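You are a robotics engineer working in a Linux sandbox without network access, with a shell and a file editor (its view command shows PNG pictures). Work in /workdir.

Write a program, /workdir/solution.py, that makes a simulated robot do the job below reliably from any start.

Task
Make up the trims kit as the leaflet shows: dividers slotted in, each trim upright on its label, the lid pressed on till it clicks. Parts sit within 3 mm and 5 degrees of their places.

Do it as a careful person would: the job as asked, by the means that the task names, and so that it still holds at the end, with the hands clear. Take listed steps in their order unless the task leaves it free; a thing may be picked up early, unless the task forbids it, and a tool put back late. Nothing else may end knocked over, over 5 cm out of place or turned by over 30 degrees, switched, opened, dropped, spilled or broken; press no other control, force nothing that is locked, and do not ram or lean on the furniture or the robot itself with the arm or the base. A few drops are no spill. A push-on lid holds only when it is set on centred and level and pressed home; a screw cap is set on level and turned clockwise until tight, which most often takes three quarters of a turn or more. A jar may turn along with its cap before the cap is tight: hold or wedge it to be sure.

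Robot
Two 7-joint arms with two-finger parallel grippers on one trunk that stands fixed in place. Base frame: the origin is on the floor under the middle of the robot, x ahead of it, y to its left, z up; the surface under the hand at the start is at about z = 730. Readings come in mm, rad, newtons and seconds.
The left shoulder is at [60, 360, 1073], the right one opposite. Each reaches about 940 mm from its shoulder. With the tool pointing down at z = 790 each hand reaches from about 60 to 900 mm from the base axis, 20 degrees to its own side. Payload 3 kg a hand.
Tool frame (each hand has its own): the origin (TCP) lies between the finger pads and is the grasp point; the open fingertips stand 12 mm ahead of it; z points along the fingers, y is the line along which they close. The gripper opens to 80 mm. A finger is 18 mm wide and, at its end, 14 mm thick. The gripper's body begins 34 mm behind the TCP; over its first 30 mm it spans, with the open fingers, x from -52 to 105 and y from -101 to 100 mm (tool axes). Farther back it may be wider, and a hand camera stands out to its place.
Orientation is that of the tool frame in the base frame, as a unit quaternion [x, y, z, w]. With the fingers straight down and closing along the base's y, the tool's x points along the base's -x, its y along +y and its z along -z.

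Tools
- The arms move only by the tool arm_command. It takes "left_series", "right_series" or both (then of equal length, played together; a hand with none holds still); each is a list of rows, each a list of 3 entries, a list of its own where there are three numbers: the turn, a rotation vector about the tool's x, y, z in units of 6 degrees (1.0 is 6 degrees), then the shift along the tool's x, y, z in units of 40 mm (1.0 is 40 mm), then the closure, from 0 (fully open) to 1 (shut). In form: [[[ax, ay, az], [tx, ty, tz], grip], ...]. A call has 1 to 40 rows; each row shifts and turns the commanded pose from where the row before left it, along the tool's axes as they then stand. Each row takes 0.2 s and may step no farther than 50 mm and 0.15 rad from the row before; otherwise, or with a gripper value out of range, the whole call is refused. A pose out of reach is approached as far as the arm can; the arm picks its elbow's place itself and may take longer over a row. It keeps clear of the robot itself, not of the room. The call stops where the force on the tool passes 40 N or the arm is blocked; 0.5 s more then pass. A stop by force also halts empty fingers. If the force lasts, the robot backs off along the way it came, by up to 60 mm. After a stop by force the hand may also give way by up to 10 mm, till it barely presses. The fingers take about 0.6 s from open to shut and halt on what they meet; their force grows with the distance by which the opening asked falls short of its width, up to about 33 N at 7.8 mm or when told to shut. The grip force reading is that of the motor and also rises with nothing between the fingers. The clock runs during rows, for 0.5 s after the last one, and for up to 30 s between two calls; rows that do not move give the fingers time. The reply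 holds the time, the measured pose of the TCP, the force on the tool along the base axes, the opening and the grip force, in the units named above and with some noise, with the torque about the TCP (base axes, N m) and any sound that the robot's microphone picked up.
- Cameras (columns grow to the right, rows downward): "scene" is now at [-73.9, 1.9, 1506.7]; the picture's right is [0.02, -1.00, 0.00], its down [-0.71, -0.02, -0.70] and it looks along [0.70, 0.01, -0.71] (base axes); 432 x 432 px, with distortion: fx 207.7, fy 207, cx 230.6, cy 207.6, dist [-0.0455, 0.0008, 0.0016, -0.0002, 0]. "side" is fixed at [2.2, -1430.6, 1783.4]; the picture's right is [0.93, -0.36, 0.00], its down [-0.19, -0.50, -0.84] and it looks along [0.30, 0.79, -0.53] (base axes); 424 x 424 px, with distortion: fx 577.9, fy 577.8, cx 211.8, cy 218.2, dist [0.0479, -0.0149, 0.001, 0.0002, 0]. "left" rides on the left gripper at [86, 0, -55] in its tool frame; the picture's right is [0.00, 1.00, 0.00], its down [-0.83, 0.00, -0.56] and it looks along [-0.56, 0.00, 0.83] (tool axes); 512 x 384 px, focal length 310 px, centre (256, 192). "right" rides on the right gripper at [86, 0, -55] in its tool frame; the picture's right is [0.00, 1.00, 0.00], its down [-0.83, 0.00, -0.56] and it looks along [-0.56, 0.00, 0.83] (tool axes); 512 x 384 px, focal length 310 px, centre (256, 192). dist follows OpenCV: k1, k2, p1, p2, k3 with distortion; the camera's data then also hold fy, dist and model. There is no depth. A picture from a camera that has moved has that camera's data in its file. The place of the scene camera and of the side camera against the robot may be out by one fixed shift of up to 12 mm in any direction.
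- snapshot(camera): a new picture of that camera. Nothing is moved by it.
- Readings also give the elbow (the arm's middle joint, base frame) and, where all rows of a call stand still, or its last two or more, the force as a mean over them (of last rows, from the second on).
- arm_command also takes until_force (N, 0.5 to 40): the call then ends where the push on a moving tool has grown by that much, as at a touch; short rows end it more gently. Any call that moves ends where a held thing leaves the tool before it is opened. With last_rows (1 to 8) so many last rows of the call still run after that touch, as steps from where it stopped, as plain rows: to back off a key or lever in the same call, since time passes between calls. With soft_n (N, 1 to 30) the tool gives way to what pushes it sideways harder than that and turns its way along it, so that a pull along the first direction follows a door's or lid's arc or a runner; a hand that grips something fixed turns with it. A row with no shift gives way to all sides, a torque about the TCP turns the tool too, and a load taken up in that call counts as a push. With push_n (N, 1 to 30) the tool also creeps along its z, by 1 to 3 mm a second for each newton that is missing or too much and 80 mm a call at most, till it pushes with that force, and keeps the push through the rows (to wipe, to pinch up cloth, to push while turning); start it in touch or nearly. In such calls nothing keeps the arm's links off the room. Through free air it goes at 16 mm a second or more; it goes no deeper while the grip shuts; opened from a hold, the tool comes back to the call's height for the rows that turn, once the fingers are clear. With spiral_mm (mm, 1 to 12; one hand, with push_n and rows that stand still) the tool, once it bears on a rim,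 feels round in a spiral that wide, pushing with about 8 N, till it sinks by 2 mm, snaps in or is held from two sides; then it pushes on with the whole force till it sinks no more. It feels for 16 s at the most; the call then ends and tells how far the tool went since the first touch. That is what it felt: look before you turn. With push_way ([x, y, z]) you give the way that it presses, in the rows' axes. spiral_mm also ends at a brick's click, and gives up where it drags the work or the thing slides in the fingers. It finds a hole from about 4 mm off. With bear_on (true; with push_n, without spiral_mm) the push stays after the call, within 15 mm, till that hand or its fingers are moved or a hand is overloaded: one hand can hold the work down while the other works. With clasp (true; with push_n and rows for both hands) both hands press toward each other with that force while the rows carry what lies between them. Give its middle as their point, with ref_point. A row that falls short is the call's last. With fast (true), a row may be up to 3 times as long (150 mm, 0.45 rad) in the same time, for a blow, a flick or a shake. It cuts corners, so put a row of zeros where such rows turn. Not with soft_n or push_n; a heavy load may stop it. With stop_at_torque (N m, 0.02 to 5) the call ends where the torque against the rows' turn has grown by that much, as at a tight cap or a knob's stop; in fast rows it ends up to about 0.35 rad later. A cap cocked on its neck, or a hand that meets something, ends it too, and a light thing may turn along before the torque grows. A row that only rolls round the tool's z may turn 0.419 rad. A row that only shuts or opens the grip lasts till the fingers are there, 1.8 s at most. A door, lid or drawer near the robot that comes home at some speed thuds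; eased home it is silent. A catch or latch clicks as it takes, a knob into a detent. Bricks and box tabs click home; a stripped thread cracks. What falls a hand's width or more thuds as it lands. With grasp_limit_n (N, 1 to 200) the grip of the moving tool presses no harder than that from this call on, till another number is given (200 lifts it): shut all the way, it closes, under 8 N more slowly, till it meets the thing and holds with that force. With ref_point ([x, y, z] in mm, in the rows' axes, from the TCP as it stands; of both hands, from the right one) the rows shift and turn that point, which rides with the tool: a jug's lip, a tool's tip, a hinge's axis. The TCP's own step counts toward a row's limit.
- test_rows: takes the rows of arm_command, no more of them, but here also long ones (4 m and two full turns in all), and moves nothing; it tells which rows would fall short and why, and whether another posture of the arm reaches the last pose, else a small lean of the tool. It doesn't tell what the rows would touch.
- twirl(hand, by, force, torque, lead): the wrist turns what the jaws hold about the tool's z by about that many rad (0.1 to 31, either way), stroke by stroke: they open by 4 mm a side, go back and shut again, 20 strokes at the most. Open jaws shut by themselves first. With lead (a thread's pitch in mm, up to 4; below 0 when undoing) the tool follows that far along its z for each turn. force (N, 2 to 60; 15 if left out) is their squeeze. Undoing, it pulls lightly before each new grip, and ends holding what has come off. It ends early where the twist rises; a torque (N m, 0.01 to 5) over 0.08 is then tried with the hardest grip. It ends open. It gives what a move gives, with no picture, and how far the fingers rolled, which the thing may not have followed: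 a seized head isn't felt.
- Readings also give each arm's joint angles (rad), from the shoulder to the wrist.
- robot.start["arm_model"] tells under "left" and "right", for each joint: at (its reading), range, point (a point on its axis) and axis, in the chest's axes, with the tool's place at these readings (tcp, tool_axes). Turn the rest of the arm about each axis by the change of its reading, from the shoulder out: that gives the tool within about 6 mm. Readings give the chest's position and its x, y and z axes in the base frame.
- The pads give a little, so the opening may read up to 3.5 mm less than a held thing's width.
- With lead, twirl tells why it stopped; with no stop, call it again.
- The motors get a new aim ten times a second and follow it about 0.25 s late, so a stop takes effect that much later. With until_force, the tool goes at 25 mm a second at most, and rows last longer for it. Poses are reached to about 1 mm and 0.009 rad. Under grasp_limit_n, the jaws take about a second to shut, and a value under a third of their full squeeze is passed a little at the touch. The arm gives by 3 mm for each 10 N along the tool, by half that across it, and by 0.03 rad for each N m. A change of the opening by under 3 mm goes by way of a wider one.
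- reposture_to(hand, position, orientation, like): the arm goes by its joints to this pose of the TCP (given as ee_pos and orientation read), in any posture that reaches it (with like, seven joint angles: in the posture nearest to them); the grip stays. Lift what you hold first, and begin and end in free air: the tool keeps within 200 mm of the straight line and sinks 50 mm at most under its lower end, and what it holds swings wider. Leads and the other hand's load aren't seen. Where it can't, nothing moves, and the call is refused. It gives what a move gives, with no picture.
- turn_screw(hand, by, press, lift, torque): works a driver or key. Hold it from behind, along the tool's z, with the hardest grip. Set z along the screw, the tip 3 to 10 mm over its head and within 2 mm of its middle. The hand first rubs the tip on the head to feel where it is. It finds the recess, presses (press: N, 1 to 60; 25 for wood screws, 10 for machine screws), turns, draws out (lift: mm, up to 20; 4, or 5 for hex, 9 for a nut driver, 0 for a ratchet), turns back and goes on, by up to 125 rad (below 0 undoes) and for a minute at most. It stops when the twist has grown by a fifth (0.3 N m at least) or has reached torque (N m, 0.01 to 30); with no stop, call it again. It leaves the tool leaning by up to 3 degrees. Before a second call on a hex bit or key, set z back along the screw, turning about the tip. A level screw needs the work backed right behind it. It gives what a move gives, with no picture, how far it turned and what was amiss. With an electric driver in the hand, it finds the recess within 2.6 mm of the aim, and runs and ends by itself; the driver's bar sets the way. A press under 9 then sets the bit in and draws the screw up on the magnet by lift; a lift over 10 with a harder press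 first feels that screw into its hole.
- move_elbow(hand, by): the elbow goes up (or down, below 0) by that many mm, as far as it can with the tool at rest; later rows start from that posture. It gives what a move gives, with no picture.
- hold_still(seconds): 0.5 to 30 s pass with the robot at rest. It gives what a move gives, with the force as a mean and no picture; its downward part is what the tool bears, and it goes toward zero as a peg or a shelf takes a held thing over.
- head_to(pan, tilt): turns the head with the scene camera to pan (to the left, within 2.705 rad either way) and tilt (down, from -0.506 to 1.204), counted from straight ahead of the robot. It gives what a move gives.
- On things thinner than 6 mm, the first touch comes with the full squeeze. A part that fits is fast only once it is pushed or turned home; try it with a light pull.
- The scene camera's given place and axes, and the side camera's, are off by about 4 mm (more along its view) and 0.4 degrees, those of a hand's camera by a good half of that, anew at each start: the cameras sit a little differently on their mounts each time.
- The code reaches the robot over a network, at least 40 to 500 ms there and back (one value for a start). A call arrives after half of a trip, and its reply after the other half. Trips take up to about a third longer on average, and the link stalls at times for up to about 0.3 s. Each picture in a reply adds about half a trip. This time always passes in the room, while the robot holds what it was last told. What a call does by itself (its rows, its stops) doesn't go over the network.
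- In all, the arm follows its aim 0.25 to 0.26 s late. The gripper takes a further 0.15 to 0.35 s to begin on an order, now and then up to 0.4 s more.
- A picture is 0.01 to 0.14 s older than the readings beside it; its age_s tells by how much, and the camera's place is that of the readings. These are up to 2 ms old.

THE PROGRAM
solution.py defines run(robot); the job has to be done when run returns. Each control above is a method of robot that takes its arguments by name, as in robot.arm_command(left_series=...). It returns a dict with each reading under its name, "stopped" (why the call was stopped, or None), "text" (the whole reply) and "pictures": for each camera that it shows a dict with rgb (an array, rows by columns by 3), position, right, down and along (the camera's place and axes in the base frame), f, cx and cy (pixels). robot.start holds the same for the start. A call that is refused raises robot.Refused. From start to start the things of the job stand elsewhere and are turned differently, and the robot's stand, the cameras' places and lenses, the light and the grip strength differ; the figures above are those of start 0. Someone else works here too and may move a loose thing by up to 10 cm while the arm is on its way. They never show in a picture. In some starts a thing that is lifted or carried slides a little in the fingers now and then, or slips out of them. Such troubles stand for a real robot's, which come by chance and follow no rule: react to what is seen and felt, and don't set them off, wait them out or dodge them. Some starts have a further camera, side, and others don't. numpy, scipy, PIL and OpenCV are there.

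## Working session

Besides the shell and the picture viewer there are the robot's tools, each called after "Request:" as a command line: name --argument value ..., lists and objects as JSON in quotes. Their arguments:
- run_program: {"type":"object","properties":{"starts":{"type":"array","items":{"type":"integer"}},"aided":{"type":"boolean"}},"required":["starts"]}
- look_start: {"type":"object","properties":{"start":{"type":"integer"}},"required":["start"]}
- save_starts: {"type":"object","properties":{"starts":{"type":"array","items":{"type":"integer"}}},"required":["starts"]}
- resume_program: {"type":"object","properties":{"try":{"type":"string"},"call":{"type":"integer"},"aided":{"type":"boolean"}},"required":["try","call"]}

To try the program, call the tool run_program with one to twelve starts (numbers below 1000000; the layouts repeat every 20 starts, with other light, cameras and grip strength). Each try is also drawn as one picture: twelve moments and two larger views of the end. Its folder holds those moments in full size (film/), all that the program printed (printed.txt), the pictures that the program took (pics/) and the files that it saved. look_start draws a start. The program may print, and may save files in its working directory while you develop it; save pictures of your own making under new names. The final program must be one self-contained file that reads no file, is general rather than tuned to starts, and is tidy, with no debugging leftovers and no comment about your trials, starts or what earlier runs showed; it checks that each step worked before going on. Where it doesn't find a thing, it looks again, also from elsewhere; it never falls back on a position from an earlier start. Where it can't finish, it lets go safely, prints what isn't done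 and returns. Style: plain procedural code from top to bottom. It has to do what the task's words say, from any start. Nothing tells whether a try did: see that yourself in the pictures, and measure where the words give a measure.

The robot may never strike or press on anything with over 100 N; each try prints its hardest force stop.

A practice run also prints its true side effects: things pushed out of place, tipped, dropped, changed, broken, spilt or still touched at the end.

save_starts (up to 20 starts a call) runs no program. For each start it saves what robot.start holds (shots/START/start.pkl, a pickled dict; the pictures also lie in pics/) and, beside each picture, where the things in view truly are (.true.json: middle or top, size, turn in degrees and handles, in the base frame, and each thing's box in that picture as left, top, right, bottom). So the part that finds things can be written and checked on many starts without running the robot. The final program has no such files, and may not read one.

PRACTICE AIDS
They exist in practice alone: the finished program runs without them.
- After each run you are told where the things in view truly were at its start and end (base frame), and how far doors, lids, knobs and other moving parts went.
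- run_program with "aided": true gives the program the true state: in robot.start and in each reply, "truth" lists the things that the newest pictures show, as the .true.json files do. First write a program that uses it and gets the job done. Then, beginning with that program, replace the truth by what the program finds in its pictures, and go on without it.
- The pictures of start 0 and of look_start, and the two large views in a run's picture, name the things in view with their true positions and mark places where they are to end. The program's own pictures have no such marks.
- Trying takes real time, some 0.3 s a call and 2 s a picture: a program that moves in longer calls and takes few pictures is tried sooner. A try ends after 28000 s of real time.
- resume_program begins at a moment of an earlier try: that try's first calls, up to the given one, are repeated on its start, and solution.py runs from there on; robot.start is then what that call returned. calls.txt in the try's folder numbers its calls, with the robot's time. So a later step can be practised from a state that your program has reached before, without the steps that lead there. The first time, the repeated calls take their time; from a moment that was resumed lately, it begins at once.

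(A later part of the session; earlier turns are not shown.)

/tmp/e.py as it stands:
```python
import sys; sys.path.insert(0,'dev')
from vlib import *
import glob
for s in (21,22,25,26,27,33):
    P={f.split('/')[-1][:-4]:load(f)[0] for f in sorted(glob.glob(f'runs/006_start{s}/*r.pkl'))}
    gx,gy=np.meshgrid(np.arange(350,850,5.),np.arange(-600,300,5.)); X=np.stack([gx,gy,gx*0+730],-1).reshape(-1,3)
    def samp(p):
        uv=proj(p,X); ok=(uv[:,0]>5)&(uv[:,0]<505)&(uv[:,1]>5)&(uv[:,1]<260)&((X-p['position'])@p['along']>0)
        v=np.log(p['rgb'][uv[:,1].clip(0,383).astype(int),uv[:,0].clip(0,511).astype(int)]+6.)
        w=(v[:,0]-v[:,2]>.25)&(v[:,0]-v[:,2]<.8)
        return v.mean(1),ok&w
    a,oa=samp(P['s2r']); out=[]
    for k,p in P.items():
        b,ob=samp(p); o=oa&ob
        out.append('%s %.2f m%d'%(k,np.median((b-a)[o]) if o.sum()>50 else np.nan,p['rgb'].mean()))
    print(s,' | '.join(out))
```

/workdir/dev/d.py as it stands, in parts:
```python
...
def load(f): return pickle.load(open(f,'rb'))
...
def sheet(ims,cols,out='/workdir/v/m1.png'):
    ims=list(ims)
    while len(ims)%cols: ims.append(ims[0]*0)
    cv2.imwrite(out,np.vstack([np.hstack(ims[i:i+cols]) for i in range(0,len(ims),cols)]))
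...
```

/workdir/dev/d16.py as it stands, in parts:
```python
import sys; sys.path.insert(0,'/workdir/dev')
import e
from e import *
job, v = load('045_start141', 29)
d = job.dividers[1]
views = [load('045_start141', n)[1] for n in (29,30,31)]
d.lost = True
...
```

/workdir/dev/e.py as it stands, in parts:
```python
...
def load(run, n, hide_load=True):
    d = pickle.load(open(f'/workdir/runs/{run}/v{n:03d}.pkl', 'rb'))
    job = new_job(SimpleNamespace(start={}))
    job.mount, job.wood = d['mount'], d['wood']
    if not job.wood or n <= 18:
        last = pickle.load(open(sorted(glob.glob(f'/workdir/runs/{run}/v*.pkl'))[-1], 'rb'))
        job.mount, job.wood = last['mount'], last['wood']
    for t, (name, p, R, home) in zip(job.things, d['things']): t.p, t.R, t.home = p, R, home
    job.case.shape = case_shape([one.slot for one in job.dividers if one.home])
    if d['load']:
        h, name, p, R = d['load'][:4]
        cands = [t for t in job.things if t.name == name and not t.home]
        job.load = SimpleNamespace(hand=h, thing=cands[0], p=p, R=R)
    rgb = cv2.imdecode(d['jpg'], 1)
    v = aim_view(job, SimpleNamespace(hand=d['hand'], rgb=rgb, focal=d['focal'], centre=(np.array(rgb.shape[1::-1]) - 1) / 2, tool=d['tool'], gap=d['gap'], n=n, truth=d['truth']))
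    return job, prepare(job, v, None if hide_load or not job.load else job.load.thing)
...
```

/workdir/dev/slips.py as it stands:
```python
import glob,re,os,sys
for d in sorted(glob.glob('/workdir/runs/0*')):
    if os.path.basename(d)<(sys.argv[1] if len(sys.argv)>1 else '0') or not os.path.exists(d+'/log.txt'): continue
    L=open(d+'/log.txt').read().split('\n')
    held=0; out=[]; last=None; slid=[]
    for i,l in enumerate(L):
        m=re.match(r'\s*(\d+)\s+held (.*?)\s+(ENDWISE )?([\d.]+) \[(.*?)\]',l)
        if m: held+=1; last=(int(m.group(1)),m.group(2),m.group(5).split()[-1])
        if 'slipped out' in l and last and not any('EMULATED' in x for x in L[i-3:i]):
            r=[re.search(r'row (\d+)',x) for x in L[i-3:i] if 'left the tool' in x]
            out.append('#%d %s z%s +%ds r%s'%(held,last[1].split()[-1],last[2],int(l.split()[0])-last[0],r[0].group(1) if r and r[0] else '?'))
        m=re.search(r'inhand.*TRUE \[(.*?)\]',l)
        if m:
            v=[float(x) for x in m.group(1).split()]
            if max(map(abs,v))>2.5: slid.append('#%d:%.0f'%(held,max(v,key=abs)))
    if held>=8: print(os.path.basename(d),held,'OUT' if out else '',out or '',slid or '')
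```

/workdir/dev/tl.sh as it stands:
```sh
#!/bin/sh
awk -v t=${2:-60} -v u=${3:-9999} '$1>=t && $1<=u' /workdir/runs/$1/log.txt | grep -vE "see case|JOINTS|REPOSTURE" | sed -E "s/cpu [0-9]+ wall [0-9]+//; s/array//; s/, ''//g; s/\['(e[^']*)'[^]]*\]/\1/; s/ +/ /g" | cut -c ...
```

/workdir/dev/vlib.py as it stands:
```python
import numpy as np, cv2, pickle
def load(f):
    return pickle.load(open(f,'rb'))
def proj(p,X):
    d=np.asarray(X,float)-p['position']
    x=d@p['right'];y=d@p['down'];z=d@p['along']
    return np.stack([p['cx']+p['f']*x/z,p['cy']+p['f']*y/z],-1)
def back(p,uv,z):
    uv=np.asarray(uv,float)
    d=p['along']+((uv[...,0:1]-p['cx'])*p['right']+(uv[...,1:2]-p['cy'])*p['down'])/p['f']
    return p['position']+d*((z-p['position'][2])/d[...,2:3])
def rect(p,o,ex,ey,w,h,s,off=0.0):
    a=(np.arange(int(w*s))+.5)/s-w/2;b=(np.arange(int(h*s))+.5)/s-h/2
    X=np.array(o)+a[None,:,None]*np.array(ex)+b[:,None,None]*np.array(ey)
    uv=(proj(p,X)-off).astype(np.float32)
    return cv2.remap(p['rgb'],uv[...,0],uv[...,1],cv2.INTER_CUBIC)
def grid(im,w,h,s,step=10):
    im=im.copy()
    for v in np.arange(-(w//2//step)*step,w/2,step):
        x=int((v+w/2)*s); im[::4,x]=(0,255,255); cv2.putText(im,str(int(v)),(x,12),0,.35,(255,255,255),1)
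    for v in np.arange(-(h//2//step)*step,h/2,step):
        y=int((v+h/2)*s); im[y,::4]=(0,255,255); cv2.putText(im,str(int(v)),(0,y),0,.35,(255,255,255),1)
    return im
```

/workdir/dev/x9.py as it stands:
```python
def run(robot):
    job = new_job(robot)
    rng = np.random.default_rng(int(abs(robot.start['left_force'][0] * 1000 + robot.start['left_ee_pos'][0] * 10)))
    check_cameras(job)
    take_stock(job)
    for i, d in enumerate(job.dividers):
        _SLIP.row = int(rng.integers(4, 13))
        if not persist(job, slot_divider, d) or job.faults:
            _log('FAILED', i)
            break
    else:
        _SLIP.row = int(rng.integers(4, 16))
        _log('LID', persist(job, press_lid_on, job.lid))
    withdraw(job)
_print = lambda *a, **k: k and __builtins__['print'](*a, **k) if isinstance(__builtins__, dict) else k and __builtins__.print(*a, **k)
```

```bash
cd /workdir; python3 dev/slips.py 030 | cut -c1-200; cat build.sh; ./build.sh dev/x9.py; sed -n 1,40p dev/x11.py
```

```text
031_start6 8   
032_start4 8   
032_start9 9 OUT ['#2 divider z6.7 +4s r11'] 
033_start1 8   
033_start10 8   ['#2:9']
033_start2 9   
034_start13 8   
034_start17 8   ['#6:-3']
034_start2 12   
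034_start7 15 OUT ['#5 divider z7.6 +4s r6'] ['#12:4', '#12:4']
035_start64 15   
035_start65 18   ['#13:3']
035_start66 15   
035_start67 14   ['#14:6']
035_start68 16 OUT ['#9 spool z20. +3s r8'] ['#4:4']
035_start70 13   
035_start71 14   
036_start69 13   ['#3:3', '#8:3']
036_start72 15 OUT ['#10 tin z6.4 +3s r?'] 
036_start73 14   ['#3:3', '#7:3']
036_start74 17 OUT ['#3 divider z15.3 +4s r14', '#7 spool z19.9 +5s r17', '#15 roll z21.4 +3s r7'] ['#16:3', '#17:5', '#17:5', '#17:4']
036_start75 14   
036_start76 15 OUT ['#5 tube z18.6 +4s r10'] 
036_start77 14   ['#14:7']
036_start78 14   
038_start81 24   ['#7:-10', '#7:21', '#8:7']
038_start84 24 OUT ['#1 divider z15.4 +4s r8'] ['#2:5', '#2:4', '#9:3', '#19:4']
038_start87 34   ['#6:18', '#6:-8']
038_start90 23 OUT ['#7 tube z13.3 +3s r?', '#21 roll z7. +9s r?'] ['#1:4']
038_start93 24   ['#3:5']
038_start99 18   
039_start101 28 OUT ['#13 spool z8.3 +31s r4', '#17 spool z8.2 +18s r11', '#21 pot z23.9 +3s r10'] ['#2:4', '#7:4', '#7:3', '#12:5', '#12:5', '#13:5', '#14:6', '#14:5', '#14:6', '#15:5']
039_start102 30 OUT ['#19 pot z7.8 +8s r12', '#24 roll z7.9 +4s r6'] ['#3:10', '#15:3', '#16:3', '#30:5', '#30:5', '#30:4']
039_start105 28 OUT ['#13 spool z20.7 +5s r11', '#16 tin z19.2 +6s r8', '#17 tin z19.6 +4s r10'] ['#6:3', '#6:3', '#28:6']
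039_start107 24 OUT ['#2 divider z14.9 +5s r14', '#15 tin z20.3 +4s r8', '#18 pot z8.8 +3s r?'] 
039_start113 25   ['#8:3', '#10:6', '#15:9']
039_start119 24   ['#21:4', '#21:3']
040_start108 14 OUT ['#2 tin z8.6 +3s r?', '#5 tin z20.2 +14s r9'] ['#3:6', '#11:4']
040_start110 12 OUT ['#6 tin z6.4 +11s r26'] ['#5:3']
040_start121 14   
041_start120 14 OUT ['#8 spool z20.7 +4s r12'] 
041_start122 20 OUT ['#5 tube z4.2 +3s r?', '#9 spool z11. +13s r6'] ['#12:3', '#20:4']
041_start123 18 OUT ['#4 divider z14.8 +4s r11', '#7 spool z8.1 +8s r19'] ['#18:8']
041_start124 15   ['#5:4']
041_start125 18   
041_start126 17 OUT ['#7 spool z19.3 +5s r14'] 
041_start129 13   
042_start127 15   
042_start128 17 OUT ['#4 divider z14.8 +3s r10'] ['#10:3']
042_start130 14 OUT ['#12 roll z21.5 +4s r8'] ['#2:3']
042_start131 14   
042_start132 17 OUT ['#11 pot z6.7 +4s r?'] 
042_start133 15   ['#4:3']
042_start134 14   ['#8:14', '#14:7']
042_start135 14   
044_start139 17   
044_start146 15   
044_start147 15   ['#1:6', '#12:4']
044_start149 13   
044_start153 16 OUT ['#9 spool z14.6 +6s r12'] ['#1:3']
044_start156 14   ['#3:4']
044_start159 21 OUT ['#9 spool z13.1 +10s r27', '#12 tin z20.3 +4s r10', '#19 roll z10.8 +8s r19'] ['#1:4', '#2:6', '#8:7']
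044_start161 16   ['#2:3', '#3:6']
044_start162 20 OUT ['#1 divider z14. +4s r9'] ['#4:4', '#9:-3', '#12:3', '#20:8', '#20:8', '#20:8']
044_start165 18   
044_start179 17   
045_start150 10   
045_start152 11 OUT ['#3 divider z14.8 +90s r?'] 
045_start154 10   
045_start160 10   
045_start163 11   
045_start164 11   ['#11:6']
045_start166 11 OUT ['#6 divider z10.9 +4s r8'] 
045_start168 10   
#!/bin/sh
cd /workdir
if [ "$1" = final ]; then cat src/[1-9]_*.py > solution.py
elif [ -n "$1" ]; then cat src/[1-9]_*.py src/z_dev.py dev/harness.py "$1" > solution.py
else cat src/[1-9]_*.py src/z_dev.py > solution.py; fi
python3 -m py_compile solution.py && wc -l solution.py
2042 solution.py
_RNG = SimpleNamespace(r=None, todo=set())
_lower = lower_into_cell
def lower_into_cell(job, t):
    """Emulated slip that topples the trim, somewhere on the way to the case."""
    if t.name not in _RNG.todo: return _lower(job, t)
    _RNG.todo.discard(t.name)
    rng, hand = _RNG.r, job.load.hand
    start = job.load.plan.p
    for _ in range(300):
        spot = start + (job.case.p - start) * rng.uniform(0, 0.9) + np.r_[rng.normal(0, 30, 2), 0]
        p = np.r_[spot[:2], 805]
        R = attitude(easy_yaw(hand, p) + rng.uniform(-1.6, 1.6)) @ turned(Y, -48)
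        if within_reach(hand, p, R, 15) and clearance(standing_about(job), hand_points(70, job.load), p[None], R[None])[0] > 12 and distance_to(job.case, p * (1, 1, 0) + 756 * Z) > 45 and arm_can(job, hand, [(p, R)]):
            travel(job, hand, p, R)
            _drop(job)
            _log('EMULATED SLIP', t.name, p)
            _state(job, hand, t.name)
            raise Mishap('emulated slip')
    return _lower(job, t)
_run = run
def run(robot):
    _RNG.r = np.random.default_rng(int(abs(robot.start['left_force'][0] * 1000 + robot.start['left_ee_pos'][0] * 10)))
    _RNG.todo = {'press stud tin', 'orange button pot', str(_RNG.r.choice(['size label roll', 'elastic roll'])), 'needle tube'}
    _run(robot)
```

Request:
run_program --starts '[141,157,167,169,171,173,175,178]' --aided true

```text
start 141: the program ran to its end; ended at 881 s after 498 calls; force stops 0; side effects: none; picture: runs/046_start141/film.png
truly, at the start (base frame, mm): trims case middle [678.0, -40.0, 756.0], turned -90.0 degrees; long divider middle [608.0, -355.0, 758.0], turned -90.0 degrees; short divider middle [641.0, -295.0, 758.0], turned -90.0 degrees; short divider middle [671.0, -415.0, 758.0], turned -90.0 degrees; short divider middle [701.0, -295.0, 758.0], turned -90.0 degrees; small white spool middle [477.0, -11.0, 749.0], turned 143.0 degrees; small red spool middle [900.0, 219.0, 744.0], turned 96.0 degrees; small blue spool middle [455.0, 289.0, 749.0], turned -62.0 degrees; needle tube middle [813.0, -42.0, 749.0], turned 152.0 degrees; elastic roll middle [729.0, 438.0, 745.0], turned -57.0 degrees; size label roll middle [793.0, 96.0, 745.0], turned 112.0 degrees; orange button pot middle [690.0, 196.0, 756.0], turned 93.0 degrees; press stud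 tin middle [549.0, -106.0, 744.0], turned 76.0 degrees; trims case lid middle [801.0, -355.0, 752.0], turned -90.0 degrees; small pink spool middle [609.0, 284.0, 757.0], turned -87.0 degrees; trims kit parts board middle [733.0, -355.0, 740.0], turned -90.0 degrees
truly, at the end (base frame, mm): trims case middle [673.0, -36.0, 756.0], turned -89.0 degrees; long divider middle [674.0, -36.0, 756.0], turned 91.0 degrees; short divider middle [672.0, 24.0, 756.0], turned 1.0 degrees; short divider middle [674.0, -37.0, 756.0], turned -179.0 degrees; short divider middle [682.0, -229.0, 745.0], turned -110.0 degrees; small white spool middle [477.0, -11.0, 749.0], turned 143.0 degrees; small red spool middle [900.0, 219.0, 744.0], turned 96.0 degrees; small blue spool middle [455.0, 289.0, 749.0], turned -62.0 degrees; needle tube middle [813.0, -42.0, 749.0], turned 152.0 degrees; elastic roll middle [729.0, 438.0, 745.0], turned -57.0 degrees; size label roll middle [793.0, 96.0, 745.0], turned 112.0 degrees; orange button pot middle [690.0, 196.0, 756.0], turned 93.0 degrees; press stud tin middle [549.0, -106.0, 744.0], turned 76.0 degrees; trims case lid middle [801.0, -355.0, 752.0], turned -90.0 degrees; small pink spool middle [609.0, 284.0, 757.0], turned -87.0 degrees; purple button pot middle [681.0, 355.0, 756.0], turned -87.0 degrees

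start 157: the program ran to its end; ended at 487 s after 243 calls; force stops 0; side effects: none; picture: runs/046_start157/film.png
truly, at the start (base frame, mm): trims case middle [636.0, -81.0, 756.0], turned -91.0 degrees; long divider middle [558.0, -405.0, 758.0], turned -90.0 degrees; short divider middle [591.0, -345.0, 758.0], turned -90.0 degrees; short divider middle [621.0, -465.0, 758.0], turned -90.0 degrees; short divider middle [651.0, -345.0, 758.0], turned -90.0 degrees; small white spool middle [501.0, 57.0, 749.0], turned -127.0 degrees; small red spool middle [464.0, 283.0, 749.0], turned -121.0 degrees; small blue spool middle [767.0, 314.0, 757.0], turned -157.0 degrees; needle tube middle [792.0, -10.0, 749.0], turned -26.0 degrees; elastic roll middle [477.0, 172.0, 745.0], turned -72.0 degrees; size label roll middle [431.0, 110.0, 745.0], turned -69.0 degrees; orange button pot middle [754.0, 116.0, 756.0], turned 112.0 degrees; press stud tin middle [793.0, 207.0, 752.0], turned 163.0 degrees; trims case lid middle [800.0, -472.0, 750.0], turned 79.0 degrees; small pink spool middle [570.0, 289.0, 757.0], turned -93.0 degrees; trims kit parts board middle [673.0, 250.0, 734.0], turned -93.0 degrees
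truly, at the end (base frame, mm): trims case middle [636.0, -86.0, 756.0], turned -91.0 degrees; long divider middle [636.0, -86.0, 756.0], turned 89.0 degrees; short divider middle [669.0, -76.0, 737.0], turned -95.0 degrees; short divider middle [621.0, -465.0, 758.0], turned -90.0 degrees; short divider middle [651.0, -345.0, 758.0], turned -90.0 degrees; small white spool middle [501.0, 57.0, 749.0], turned -127.0 degrees; small red spool middle [464.0, 283.0, 749.0], turned -121.0 degrees; small blue spool middle [767.0, 314.0, 757.0], turned -157.0 degrees; needle tube middle [792.0, -10.0, 749.0], turned -26.0 degrees; elastic roll middle [477.0, 172.0, 745.0], turned -72.0 degrees; size label roll middle [431.0, 110.0, 745.0], turned -69.0 degrees; orange button pot middle [754.0, 116.0, 756.0], turned 112.0 degrees; press stud tin middle [793.0, 207.0, 752.0], turned 163.0 degrees; trims case lid middle [800.0, -472.0, 750.0], turned 79.0 degrees; small pink spool middle [570.0, 289.0, 757.0], turned -93.0 degrees; purple button pot middle [648.0, 353.0, 756.0], turned -93.0 degrees

start 167: the program ran to its end; ended at 737 s after 351 calls; force stops 1, the hardest at 40 N; side effects: none; picture: runs/046_start167/film.png
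truly, at the start (base frame, mm): trims case middle [643.0, -93.0, 756.0], turned -82.0 degrees; long divider middle [558.0, -405.0, 758.0], turned -90.0 degrees; short divider middle [591.0, -345.0, 758.0], turned -90.0 degrees; short divider middle [621.0, -465.0, 758.0], turned -90.0 degrees; short divider middle [651.0, -345.0, 758.0], turned -90.0 degrees; small white spool middle [564.0, 47.0, 744.0], turned 7.0 degrees; small red spool middle [489.0, 393.0, 749.0], turned -19.0 degrees; small blue spool middle [741.0, 134.0, 757.0], turned -171.0 degrees; needle tube middle [501.0, -94.0, 749.0], turned -67.0 degrees; elastic roll middle [552.0, 182.0, 753.0], turned 102.0 degrees; size label roll middle [444.0, -194.0, 745.0], turned 40.0 degrees; orange button pot middle [431.0, 125.0, 748.0], turned 1.0 degrees; press stud tin middle [623.0, 258.0, 752.0], turned -94.0 degrees; trims case lid middle [751.0, -405.0, 752.0], turned -90.0 degrees; purple button pot middle [653.0, 327.0, 756.0], turned -90.0 degrees; small pink spool middle [578.0, 259.0, 757.0], turned -90.0 degrees
truly, at the end (base frame, mm): trims case middle [639.0, -96.0, 756.0], turned -82.0 degrees; long divider middle [640.0, -96.0, 756.0], turned 98.0 degrees; short divider middle [632.0, -35.0, 756.0], turned 8.0 degrees; short divider middle [640.0, -96.0, 756.0], turned -172.0 degrees; short divider middle [648.0, -157.0, 756.0], turned 8.0 degrees; small white spool middle [564.0, 47.0, 744.0], turned 7.0 degrees; small red spool middle [489.0, 393.0, 749.0], turned -19.0 degrees; small blue spool middle [741.0, 134.0, 757.0], turned -171.0 degrees; needle tube middle [501.0, -94.0, 749.0], turned -67.0 degrees; elastic roll middle [552.0, 182.0, 753.0], turned 102.0 degrees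; size label roll middle [444.0, -194.0, 745.0], turned 40.0 degrees; orange button pot middle [431.0, 125.0, 748.0], turned 1.0 degrees; press stud tin middle [623.0, 258.0, 752.0], turned -94.0 degrees; trims case lid middle [639.0, -96.0, 789.0], turned -82.0 degrees; trims kit parts board middle [686.0, -405.0, 740.0], turned -90.0 degrees; purple button pot middle [653.0, 327.0, 756.0], turned -90.0 degrees

start 169: the program ran to its end; ended at 656 s after 311 calls; force stops 0; side effects: none; picture: runs/046_start169/film.png
truly, at the start (base frame, mm): trims case middle [604.0, 42.0, 756.0], turned 166.0 degrees; long divider middle [608.0, -255.0, 758.0], turned -90.0 degrees; short divider middle [641.0, -195.0, 758.0], turned -90.0 degrees; short divider middle [671.0, -315.0, 758.0], turned -90.0 degrees; short divider middle [701.0, -195.0, 758.0], turned -90.0 degrees; small white spool middle [519.0, 183.0, 749.0], turned -47.0 degrees; small red spool middle [734.0, 176.0, 749.0], turned 164.0 degrees; small blue spool middle [771.0, 247.0, 757.0], turned -147.0 degrees; needle tube middle [828.0, 333.0, 757.0], turned -12.0 degrees; elastic roll middle [674.0, 431.0, 753.0], turned -179.0 degrees; size label roll middle [792.0, 467.0, 753.0], turned 63.0 degrees; orange button pot middle [488.0, 557.0, 748.0], turned 85.0 degrees; press stud tin middle [591.0, 209.0, 744.0], turned -54.0 degrees; trims case lid middle [855.0, -305.0, 750.0], turned 83.0 degrees; trims kit parts board middle [733.0, -255.0, 740.0], turned -90.0 degrees
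truly, at the end (base frame, mm): trims case middle [601.0, 44.0, 756.0], turned 166.0 degrees; long divider middle [601.0, 44.0, 756.0], turned -14.0 degrees; short divider middle [660.0, 29.0, 756.0], turned 76.0 degrees; short divider middle [601.0, 45.0, 756.0], turned -104.0 degrees; short divider middle [542.0, 58.0, 756.0], turned 76.0 degrees; small white spool middle [519.0, 183.0, 749.0], turned -47.0 degrees; small red spool middle [734.0, 176.0, 749.0], turned 164.0 degrees; small blue spool middle [771.0, 247.0, 757.0], turned -147.0 degrees; needle tube middle [828.0, 333.0, 757.0], turned -12.0 degrees; elastic roll middle [674.0, 431.0, 753.0], turned -179.0 degrees; size label roll middle [792.0, 467.0, 753.0], turned 63.0 degrees; orange button pot middle [488.0, 557.0, 748.0], turned 85.0 degrees; press stud tin middle [591.0, 209.0, 744.0], turned -54.0 degrees; trims case lid middle [601.0, 44.0, 789.0], turned 166.0 degrees; small pink spool middle [628.0, 409.0, 757.0], turned -90.0 degrees; blue jersey middle [491.0, -740.0, 752.0]

start 171: the program ran to its end; ended at 673 s after 339 calls; force stops 0; side effects: none; picture: runs/046_start171/film.png
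truly, at the start (base frame, mm): trims case middle [489.0, -190.0, 756.0], turned -22.0 degrees; long divider middle [558.0, -505.0, 758.0], turned -90.0 degrees; short divider middle [591.0, -445.0, 758.0], turned -90.0 degrees; short divider middle [621.0, -565.0, 758.0], turned -90.0 degrees; short divider middle [651.0, -445.0, 758.0], turned -90.0 degrees; small white spool middle [518.0, 306.0, 749.0], turned 8.0 degrees; small red spool middle [620.0, 303.0, 749.0], turned -118.0 degrees; small blue spool middle [470.0, 40.0, 749.0], turned 118.0 degrees; needle tube middle [612.0, 99.0, 757.0], turned 32.0 degrees; elastic roll middle [814.0, 180.0, 753.0], turned -78.0 degrees; size label roll middle [463.0, -37.0, 745.0], turned 102.0 degrees; orange button pot middle [779.0, -155.0, 748.0], turned -12.0 degrees; press stud tin middle [780.0, 49.0, 752.0], turned -85.0 degrees; trims case lid middle [751.0, -505.0, 752.0], turned -90.0 degrees; small pink spool middle [578.0, 159.0, 757.0], turned -90.0 degrees; purple button pot middle [653.0, 227.0, 756.0], turned -90.0 degrees
truly, at the end (base frame, mm): trims case middle [487.0, -190.0, 756.0], turned -22.0 degrees; long divider middle [488.0, -190.0, 756.0], turned 158.0 degrees; short divider middle [487.0, -190.0, 756.0], turned -122.0 degrees; short divider middle [621.0, -565.0, 758.0], turned -90.0 degrees; short divider middle [651.0, -445.0, 758.0], turned -90.0 degrees; small white spool middle [518.0, 306.0, 749.0], turned 8.0 degrees; small red spool middle [620.0, 303.0, 749.0], turned -118.0 degrees; small blue spool middle [457.0, 100.0, 749.0], turned -22.0 degrees; needle tube middle [619.0, 156.0, 750.0], turned -26.0 degrees; elastic roll middle [814.0, 180.0, 753.0], turned -78.0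 degrees; size label roll middle [463.0, -37.0, 745.0], turned 102.0 degrees; orange button pot middle [779.0, -155.0, 748.0], turned -12.0 degrees; press stud tin middle [780.0, 49.0, 752.0], turned -85.0 degrees; trims case lid middle [751.0, -505.0, 752.0], turned -90.0 degrees; trims kit parts board middle [683.0, -505.0, 740.0], turned -90.0 degrees; purple button pot middle [653.0, 227.0, 756.0], turned -90.0 degrees

start 173: the program ran to its end; ended at 848 s after 403 calls; force stops 0; side effects: none; picture: runs/046_start173/film.png
truly, at the start (base frame, mm): trims case middle [658.0, 11.0, 756.0], turned -38.0 degrees; long divider middle [558.0, -305.0, 758.0], turned -90.0 degrees; short divider middle [591.0, -245.0, 758.0], turned -90.0 degrees; short divider middle [621.0, -365.0, 758.0], turned -90.0 degrees; short divider middle [651.0, -245.0, 758.0], turned -90.0 degrees; small white spool middle [724.0, 148.0, 744.0], turned -14.0 degrees; small red spool middle [643.0, 565.0, 749.0], turned -135.0 degrees; small blue spool middle [365.0, 233.0, 749.0], turned 165.0 degrees; needle tube middle [696.0, 309.0, 757.0], turned -73.0 degrees; elastic roll middle [739.0, 426.0, 753.0], turned -167.0 degrees; size label roll middle [472.0, 132.0, 745.0], turned -20.0 degrees; orange button pot middle [483.0, 192.0, 748.0], turned -82.0 degrees; press stud tin middle [451.0, 289.0, 744.0], turned -167.0 degrees; trims case lid middle [814.0, -371.0, 750.0], turned -159.0 degrees; small pink spool middle [578.0, 359.0, 757.0], turned -90.0 degrees; purple button pot middle [653.0, 427.0, 756.0], turned -90.0 degrees
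truly, at the end (base frame, mm): trims case middle [655.0, 11.0, 756.0], turned -38.0 degrees; long divider middle [655.0, 11.0, 756.0], turned -38.0 degrees; short divider middle [607.0, 48.0, 756.0], turned -128.0 degrees; short divider middle [655.0, 11.0, 756.0], turned -128.0 degrees; short divider middle [704.0, -27.0, 756.0], turned -128.0 degrees; small white spool middle [724.0, 148.0, 744.0], turned -14.0 degrees; small red spool middle [643.0, 565.0, 749.0], turned -135.0 degrees; small blue spool middle [365.0, 233.0, 749.0], turned 165.0 degrees; needle tube middle [696.0, 309.0, 757.0], turned -73.0 degrees; elastic roll middle [739.0, 426.0, 753.0], turned -167.0 degrees; size label roll middle [472.0, 132.0, 745.0], turned -20.0 degrees; orange button pot middle [483.0, 192.0, 748.0], turned -82.0 degrees; press stud tin middle [451.0, 289.0, 744.0], turned -167.0 degrees; trims case lid middle [655.0, 11.0, 789.0], turned -38.0 degrees; small pink spool middle [578.0, 359.0, 757.0], turned -90.0 degrees; purple button pot middle [653.0, 427.0, 756.0], turned -90.0 degrees

start 175: the program ran to its end; ended at 597 s after 299 calls; force stops 0; side effects: none; picture: runs/046_start175/film.png
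truly, at the start (base frame, mm): trims case middle [458.0, -80.0, 756.0], turned 22.0 degrees; long divider middle [558.0, -355.0, 758.0], turned -90.0 degrees; short divider middle [591.0, -295.0, 758.0], turned -90.0 degrees; short divider middle [621.0, -415.0, 758.0], turned -90.0 degrees; short divider middle [651.0, -295.0, 758.0], turned -90.0 degrees; small white spool middle [471.0, 232.0, 749.0], turned 25.0 degrees; small red spool middle [565.0, 223.0, 757.0], turned 145.0 degrees; small blue spool middle [795.0, -19.0, 749.0], turned 134.0 degrees; needle tube middle [666.0, -122.0, 749.0], turned 95.0 degrees; elastic roll middle [519.0, 152.0, 745.0], turned 97.0 degrees; size label roll middle [785.0, 75.0, 745.0], turned -62.0 degrees; orange button pot middle [773.0, -81.0, 748.0], turned -18.0 degrees; press stud tin middle [726.0, -173.0, 744.0], turned -2.0 degrees; trims case lid middle [775.0, -413.0, 752.0], turned 100.0 degrees; small pink spool middle [578.0, 309.0, 757.0], turned -90.0 degrees; trims kit parts board middle [683.0, 275.0, 734.0], turned -90.0 degrees
truly, at the end (base frame, mm): trims case middle [427.0, -38.0, 756.0], turned 22.0 degrees; long divider middle [427.0, -38.0, 756.0], turned -158.0 degrees; short divider middle [451.0, -178.0, 731.0], turned -71.0 degrees; short divider middle [621.0, -415.0, 758.0], turned -90.0 degrees; short divider middle [651.0, -295.0, 758.0], turned -90.0 degrees; small white spool middle [471.0, 232.0, 749.0], turned 25.0 degrees; small red spool middle [565.0, 223.0, 757.0], turned 145.0 degrees; small blue spool middle [795.0, -19.0, 749.0], turned 134.0 degrees; needle tube middle [666.0, -122.0, 749.0], turned 95.0 degrees; elastic roll middle [519.0, 152.0, 745.0], turned 97.0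 degrees; size label roll middle [785.0, 75.0, 745.0], turned -62.0 degrees; orange button pot middle [773.0, -81.0, 748.0], turned -18.0 degrees; press stud tin middle [726.0, -173.0, 744.0], turned -2.0 degrees; trims case lid middle [775.0, -413.0, 752.0], turned 100.0 degrees; small pink spool middle [578.0, 309.0, 757.0], turned -90.0 degrees; purple button pot middle [653.0, 377.0, 756.0], turned -90.0 degrees

start 178: the program ran to its end; ended at 619 s after 331 calls; force stops 0; side effects: none; picture: runs/046_start178/film.png
truly, at the start (base frame, mm): trims case middle [691.0, 41.0, 756.0], turned -90.0 degrees; long divider middle [608.0, -255.0, 758.0], turned -90.0 degrees; short divider middle [641.0, -195.0, 758.0], turned -90.0 degrees; short divider middle [671.0, -315.0, 758.0], turned -90.0 degrees; short divider middle [701.0, -195.0, 758.0], turned -90.0 degrees; small white spool middle [843.0, 399.0, 757.0], turned -129.0 degrees; small red spool middle [600.0, 352.0, 757.0], turned -6.0 degrees; small blue spool middle [518.0, 298.0, 749.0], turned 33.0 degrees; needle tube middle [616.0, 202.0, 749.0], turned -126.0 degrees; elastic roll middle [687.0, 248.0, 753.0], turned 113.0 degrees; size label roll middle [816.0, 82.0, 745.0], turned -145.0 degrees; orange button pot middle [805.0, 462.0, 756.0], turned 72.0 degrees; press stud tin middle [575.0, -13.0, 744.0], turned -54.0 degrees; trims case lid middle [856.0, -304.0, 752.0], turned -171.0 degrees; trims kit parts board middle [733.0, -255.0, 740.0], turned -90.0 degrees; small pink spool middle [628.0, 409.0, 757.0], turned -90.0 degrees
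truly, at the end (base frame, mm): trims case middle [673.0, 30.0, 756.0], turned -91.0 degrees; long divider middle [673.0, 31.0, 756.0], turned -91.0 degrees; short divider middle [675.0, 91.0, 756.0], turned -2.0 degrees; short divider middle [674.0, 31.0, 756.0], turned -1.0 degrees; short divider middle [672.0, -31.0, 756.0], turned 179.0 degrees; small white spool middle [843.0, 399.0, 757.0], turned -129.0 degrees; small red spool middle [600.0, 352.0, 757.0], turned -6.0 degrees; small blue spool middle [518.0, 298.0, 749.0], turned 33.0 degrees; needle tube middle [616.0, 202.0, 749.0], turned -126.0 degrees; elastic roll middle [687.0, 248.0, 753.0], turned 113.0 degrees; size label roll middle [816.0, 82.0, 745.0], turned -145.0 degrees; orange button pot middle [805.0, 462.0, 756.0], turned 72.0 degrees; press stud tin middle [575.0, -13.0, 744.0], turned -54.0 degrees; trims case lid middle [673.0, 30.0, 789.0], turned -91.0 degrees; small pink spool middle [628.0, 409.0, 757.0], turned -90.0 degrees; blue jersey middle [492.0, -740.0, 752.0]
```

```bash
cd /workdir; for s in 141 157 171 175; do echo "=== $s"; grep -E "PRINT|EMULATED|FAILED|dropped_in|DRAG|SLIDE|SET_DOWN|HAND_OVER|fingertips|held" runs/046_start$s/log.txt | sed -E 's/array//g; s/ +/ /g; s/cpu.*//' | cut -c1-150 | uniq | tail -32; done
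```

```text
=== 141
 606 held short divider ENDWISE 38.9 [53.1 0. 10.8] pitch -153.7
 606 HAND_OVER short divider 
 606 REPLY ['stopped in row 9 (right hand): the held thing left the tool; the commanded pose is now the measured one']
 610 PRINT the short divider slipped out of the fingers; trying again
 624 dropped_in (([ 458.2, -194.4, 731.9]), 'e1.27 t0.74 s2.13 tilt 90', 'ERR [-182.8 100.6 -26.1] tilt 0 yaw -90.0')
 642 held short divider ENDWISE 38.8 [51.7 -0. 10.3] pitch 150.7
 642 HAND_OVER short divider 
 715 held short divider 2.4 [-13.7 0. 14.8] pitch -0.0
 721 EMULATED SLIP row 6 of 22 [ 693.7 -269.8 836.5]
 723 PRINT the short divider slipped out of the fingers; trying again
 735 dropped_in (([ 737. , -289.5, 749.8]), 'e1.18 t0.74 s2.10 tilt 90', 'ERR [36. 5.5 -8.2] tilt 0 yaw -90.0')
 757 held short divider ENDWISE 38.5 [52.5 -0. 10.4] pitch 124.3
 757 HAND_OVER short divider 
 757 REPLY ['stopped in row 14 (right hand): the held thing left the tool; the commanded pose is now the measured one']
 761 PRINT the short divider slipped out of the fingers; trying again
 775 dropped_in (([ 681.6, -229.3, 745.8]), 'e1.14 t0.70 s2.00 tilt 74', 'ERR [-19.4 65.7 -12.2] tilt 0 yaw -90.0')
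 775 DRAG_CLEAR short divider 
 775 SLIDE_CASE short divider 
 787 PRINT there is no free way to slide the case; trying again
 804 dropped_in (([ 681.6, -229.5, 745.6]), 'e1.10 t0.65 s1.94 tilt 74', 'ERR [-19.4 65.5 -12.4] tilt 0 yaw -90.0')
 804 DRAG_CLEAR short divider 
 804 SLIDE_CASE short divider 
 815 PRINT there is no free way to slide the case; trying again
 833 dropped_in (([ 681.6, -229.3, 745.4]), 'e1.13 t0.68 s1.91 tilt 74', 'ERR [-19.4 65.7 -12.6] tilt 0 yaw -90.0')
 833 DRAG_CLEAR short divider 
 833 SLIDE_CASE short divider 
 844 PRINT there is no free way to slide the case; trying again
 862 dropped_in (([ 681.7, -229. , 745.9]), 'e1.13 t0.68 s1.93 tilt 74', 'ERR [-19.3 66. -12.1] tilt 0 yaw -90.0')
 862 DRAG_CLEAR short divider 
 862 SLIDE_CASE short divider 
 872 PRINT there is no free way to slide the case; trying again
 872 FAILED 3
=== 157
 94 held long divider 2.6 [ 0.4 0. 15.1] pitch 0.2
 100 EMULATED SLIP row 4 of 21 [ 561.2 -394.3 835.6]
 101 PRINT the long divider slipped out of the fingers; trying again
 114 dropped_in (([ 556.7, -407.2, 765.5]), 'e0.83 t0.49 s1.75 tilt 4', 'ERR [-0.3 -0.2 0.5] tilt 3 yaw -91.0')
 128 held long divider 2.1 [26.4 -0. 15. ] pitch 0.0
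 145 PRINT the long divider caught on the case; trying again
 174 fingertips [ 635. -164.9 776. ] 775.7
 184 fingertips [636.9 -7.6 776. ] 775.7
 200 held short divider 2.4 [-14.4 0. 15.1] pitch 0.2
 207 EMULATED SLIP row 11 of 18 [642.2 -66.8 835.4]
 208 PRINT the short divider slipped out of the fingers; trying again
 222 dropped_in None
 243 dropped_in None
 312 dropped_in (([669.1, -75.9, 738.2]), 'e0.65 t0.60 s2.01 tilt 91', 'ERR [ 18.1 269.1 -19.8] tilt 0 yaw -90.0')
 312 PRINT no hand can get at the short divider; trying again
 329 dropped_in None
 351 dropped_in None
 421 dropped_in (([668.8, -76.1, 738.1]), 'e0.63 t0.59 s2.01 tilt 89', 'ERR [ 17.8 268.9 -19.9] tilt 0 yaw -90.0')
 421 PRINT no hand can get at the short divider; trying again
 439 dropped_in (([669.1, -76.2, 738.2]), 'e0.64 t0.59 s2.01 tilt 89', 'ERR [ 18.1 268.8 -19.8] tilt 0 yaw -90.0')
 439 PRINT no hand can get at the short divider; trying again
 457 dropped_in (([669.3, -76. , 738.1]), 'e0.65 t0.58 s2.02 tilt 91', 'ERR [ 18.3 269. -19.9] tilt 0 yaw -90.0')
 457 PRINT no hand can get at the short divider; trying again
 475 dropped_in (([668.5, -76. , 737.6]), 'e0.63 t0.58 s2.01 tilt 89', 'ERR [ 17.5 269. -20.4] tilt 0 yaw -90.0')
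 475 PRINT no hand can get at the short divider; trying again
 475 FAILED 1
=== 171
 113 dropped_in (([ 496.3, -222.1, 762.4]), 'e0.99 t0.65 s1.49 tilt 88', 'ERR [ 0.3 -0.1 0.4] tilt 88 yaw -31.0')
 133 PRINT the fingers did not close on the long divider; trying again
 148 dropped_in (([ 495.9, -222.1, 762.6]), 'e1.07 t0.70 s1.86 tilt 88', 'ERR [-0.1 -0.1 0.6] tilt 88 yaw -31.0')
 164 held long divider ENDWISE 38.8 [108.2 -0. 12.9] pitch 160.4
 164 SET_DOWN 
 166 REPLY ['stopped in row 6 (right hand): the held thing left the tool; the commanded pose is now the measured one']
 169 PRINT the long divider slipped out of the fingers; trying again
 184 dropped_in (([ 510.3, -216.7, 766.3]), 'e0.97 t0.68 s1.72 tilt 100', 'ERR [14.3 5.3 4.3] tilt 88 yaw -31.0')
 201 held long divider ENDWISE 38.9 [55.4 0. 12.6] pitch 82.1
 201 HAND_OVER long divider 
 222 PRINT the long divider slipped out of the fingers; trying again
 237 dropped_in (([549.7, 68.6, 739.8]), 'e1.11 t0.74 s1.44 tilt 90', 'ERR [ 53.7 290.6 -22.2] tilt 88 yaw -31.0')
 258 held long divider ENDWISE 39.4 [-55.8 -0. 6.3] pitch -125.9
 258 HAND_OVER long divider 
 328 held short divider 2.6 [-13.8 0. 14.6] pitch 0.0
 335 EMULATED SLIP row 11 of 17 [ 437.7 -194.3 836.1]
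 336 PRINT the short divider slipped out of the fingers; trying again
 349 dropped_in None
 371 dropped_in None
 441 dropped_in None
 441 PRINT the short divider is nowhere to be seen; trying again
 463 dropped_in None
 486 dropped_in None
 559 dropped_in None
 559 PRINT the short divider is nowhere to be seen; trying again
 582 dropped_in (([ 817.5, -252.9, 782.3]), 'e0.63 t0.42 s1.28 tilt 140', 'ERR [166.5 192.1 24.3] tilt 0 yaw -90.0')
 602 PRINT the fingers did not close on the short divider; trying again
 615 dropped_in (([ 828.7, -301.1, 758.8]), 'e0.62 t0.50 s1.86 tilt 21', 'ERR [177.7 143.9 0.8] tilt 0 yaw -90.0')
 636 PRINT the fingers did not close on the short divider; trying again
 650 dropped_in (([ 828.9, -306.3, 757.8]), 'e0.66 t0.53 s1.84 tilt 159', 'ERR [177.9 138.7 -0.2] tilt 0 yaw -90.0')
 669 PRINT the fingers did not close on the short divider; trying again
 669 FAILED 1
=== 175
 98 held long divider 2.7 [ 1. 0. 15.9] pitch 0.2
 104 EMULATED SLIP row 9 of 16 [ 473.9 -119.3 832.8]
 106 PRINT the long divider slipped out of the fingers; trying again
 120 dropped_in (([ 506.3, -204.2, 731.7]), 'e1.13 t0.59 s1.87 tilt 91', 'ERR [ 0.3 -0.2 0.7] tilt 90 yaw -159.0')
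 120 DRAG_CLEAR long divider 
 120 SLIDE_CASE long divider 
 159 dropped_in (([ 506.4, -204. , 732.1]), 'e1.13 t0.46 s1.80 tilt 90', 'ERR [ 0.4 -0. 1.1] tilt 90 yaw -159.0')
 159 DRAG_CLEAR long divider 
 159 SLIDE_CASE long divider 
 196 dropped_in (([ 506.4, -204. , 732.3]), 'e1.12 t0.52 s1.79 tilt 90', 'ERR [ 0.4 -0. 1.3] tilt 90 yaw -159.0')
 214 held long divider ENDWISE 38.8 [-56.2 -0. 11. ] pitch 50.0
 214 HAND_OVER long divider 
 214 REPLY ['heard: thud', 'stopped in row 18 (right hand): the held thing left the tool; the commanded pose is now the measured one']
 221 PRINT the long divider slipped out of the fingers; trying again
 236 dropped_in (([551. , 78.8, 774.9]), 'e0.87 t0.53 s1.38 tilt 89', 'ERR [ 45. 282.8 43.9] tilt 90 yaw -159.0')
 260 held long divider ENDWISE 38.4 [-68.9 0. 7.7] pitch -45.1
 260 HAND_OVER long divider 
 327 held short divider 2.5 [-14.1 0. 15.8] pitch -0.0
 334 EMULATED SLIP row 9 of 16 [ 410.8 -108.9 833.5]
 336 PRINT the short divider slipped out of the fingers; trying again
 350 dropped_in (([ 450. , -181. , 732.3]), 'e1.08 t0.51 s2.08 tilt 90', 'ERR [-141. 114. -25.7] tilt 0 yaw -90.0')
 372 held short divider ENDWISE 38.8 [-52.5 0. 10.3] pitch -132.5
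 372 HAND_OVER short divider 
 393 PRINT the fingers met something on the way to the short divider; trying again
 440 PRINT the case could not be pinned down; trying again
 482 PRINT the case could not be pinned down; trying again
 530 PRINT the case could not be pinned down; trying again
 579 PRINT the case could not be pinned down; trying again
 589 FAILED 1
```

```bash
cd /workdir; grep -E "dropped \[" runs/046_start141/log.txt | tail -2 | cut -c1-80; grep -E "dropped \[" runs/046_start171/log.txt | sed -n 5,10p | cut -c1-200;  sh dev/tl.sh 046_start175 372 410 | cut -c1-200; sh dev/tl.sh 046_start141 300 606 | grep -E "PRINT|held|EMUL|dropped_in" | cut -c1-150
```

```text
  833    dropped [83, 84, 85] 120 (array([ 681.6, -229.3,  745.4]), 'e1.13 t0.68
  862    dropped [87, 88, 89] 120 (array([ 681.7, -229. ,  745.9]), 'e1.13 t0.68
  237    dropped [30, 31, 32] 200 (array([549.7,  68.6, 739.8]), 'e1.11 t0.74 s1.44 tilt 90', 'ERR [ 53.7 290.6 -22.2] tilt 88 yaw -31.0')
  349    dropped [35, 36, 37] 120 (array([ 446.6, -251.5,  762.7]), 'e0.57 t0.32 s1.67 tilt 13', 'ERR [-144.4  193.5    4.7] tilt 0 yaw -90.0')
  349    dropped [35, 36, 37] 200 (array([ 446.6, -251.4,  762.7]), 'e0.57 t0.32 s1.67 tilt 13', 'ERR [-144.4  193.6    4.7] tilt 0 yaw -90.0')
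  371    dropped [38, 39, 40] 120 (array([ 559.8, -151. ,  808.7]), 'e0.51 t0.48 s1.27 tilt 14', 'ERR [-31.2 294.   50.7] tilt 0 yaw -90.0')
  371    dropped [38, 39, 40] 200 (array([ 560.6, -150.1,  802. ]), 'e0.54 t0.45 s1.30 tilt 168', 'ERR [-30.4 294.9  44. ] tilt 0 yaw -90.0')
  402    dropped [41, 42, 43] 900 (array([ 673.1, -523.8,  779.9]), 'e0.51 t0.64 s1.16 tilt 152', 'ERR [52.1 41.2 21.9] tilt 0 yaw -90.0')
 372 held short divider ENDWISE 38.8 [-52.5 0. 10.3] pitch -132.5
 372 HAND_OVER short divider 
 385 stop left [565.1, 21.8, 920.9] [0.9, 1.4, 0.4] gap 19.4
 393 PRINT the fingers met something on the way to the short divider; trying again
 393 SLOT_DIVIDER short divider 
 399 inhand 41 TRUE [-0.3 -0.4 7.9] tilt 0
 399 FIND_AGAIN case 
 409 inhand 43 TRUE [-0.2 0.6 8.2] tilt 0
 409 FIND_AGAIN case 
 325 dropped_in (([ 434.7, -117.1, 731.9]), 'e1.17 t0.76 s1.84 tilt 90', 'ERR [ 21.7 11.9 -85.1] tilt 26 yaw -60.0')
 344 held long divider ENDWISE 38.9 [69.8 -0. 10.6] pitch -152.7
 419 held short divider 2.6 [-13.8 -0. 15.3] pitch -0.0
 424 EMULATED SLIP row 8 of 18 [673.1 -95.9 834.7]
 426 PRINT the short divider slipped out of the fingers; trying again
 440 dropped_in (([ 679.7, -129.3, 778.2]), 'e0.99 t0.71 s1.95 tilt 90', 'ERR [-21.3 165.7 20.2] tilt 0 yaw -90.0')
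 457 held short divider ENDWISE 39.0 [51.8 -0. 11.6] pitch 35.0
 520 held short divider 2.4 [-14.3 -0. 15.2] pitch 0.2
 526 EMULATED SLIP row 8 of 23 [ 678.8 -307.9 836.2]
 527 PRINT the short divider slipped out of the fingers; trying again
 540 dropped_in (([ 662.6, -332.1, 749. ]), 'e1.10 t0.79 s2.00 tilt 71', 'ERR [ 21.6 -37.1 -9. ] tilt 0 yaw -90.0')
 559 held short divider ENDWISE 37.3 [-40. -0. 4.5] pitch 1.0
 589 dropped_in (([ 458.6, -180.1, 732.1]), 'e1.23 t0.75 s2.13 tilt 90', 'ERR [-182.4 114.9 -25.9] tilt 0 yaw -90.0')
 606 held short divider ENDWISE 38.9 [53.1 0. 10.8] pitch -153.7
 606 REPLY ['stopped in row 9 (right hand): the held thing left the tool; the commanded pose is now the measured one']
```

```bash
cd /workdir; cat > dev/d17.py <<'EOF'
import sys; sys.path.insert(0,'/workdir/dev')
from e import *
ims=[]
for run,ns in (('046_start141',(87,88)),('046_start171',(38,39)),('046_start175',(41,)),('046_start157',(29,))):
    for n in ns:
        d = pickle.load(open(f'/workdir/runs/{run}/v{n:03d}.pkl', 'rb')); im = cv2.imdecode(d['jpg'], 1).copy()
        cv2.putText(im, run[-3:]+' '+str(n), (4, 16), 0, 0.6, (255, 255, 0), 2); ims.append(im)
sheet(ims,3)
EOF
python3 dev/d17.py; sed -e "s/045_start141/046_start141/g; s/(29,30,31)/(87,88,89)/; s/, 29)/, 87)/; s/dividers\[1\]/dividers[3]/" dev/d16.py > /tmp/d.py; python3 /tmp/d.py | head -8
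```

```text
[ 681.7 -229.   745.9] [[-0.34, 0.24, 0.91], [-0.94, -0.17, -0.31], [0.08, -0.96, 0.28]] [673.2 -36.9 756. ]
360
all reach 164 free 0 both 0
    [ 673.3 -238.9  762.3] endwise True direct False gap 48 lean 17 f 1.0 b 14.8 True
    [ 687.1 -215.8  753.9] endwise True direct False gap 46 lean 6 f 0.3 b 5.2 True
    [ 691.3 -204.1  752.9] endwise True direct False gap 46 lean 6 f 0.3 b 2.1 True
    [ 676.2 -240.2  759.4] endwise True direct False gap 53 lean 8 f 0.2 b 18.4 True
    [ 673.3 -238.9  762.3] endwise True direct False gap 54 lean 17 f 0.1 b 14.8 True
```

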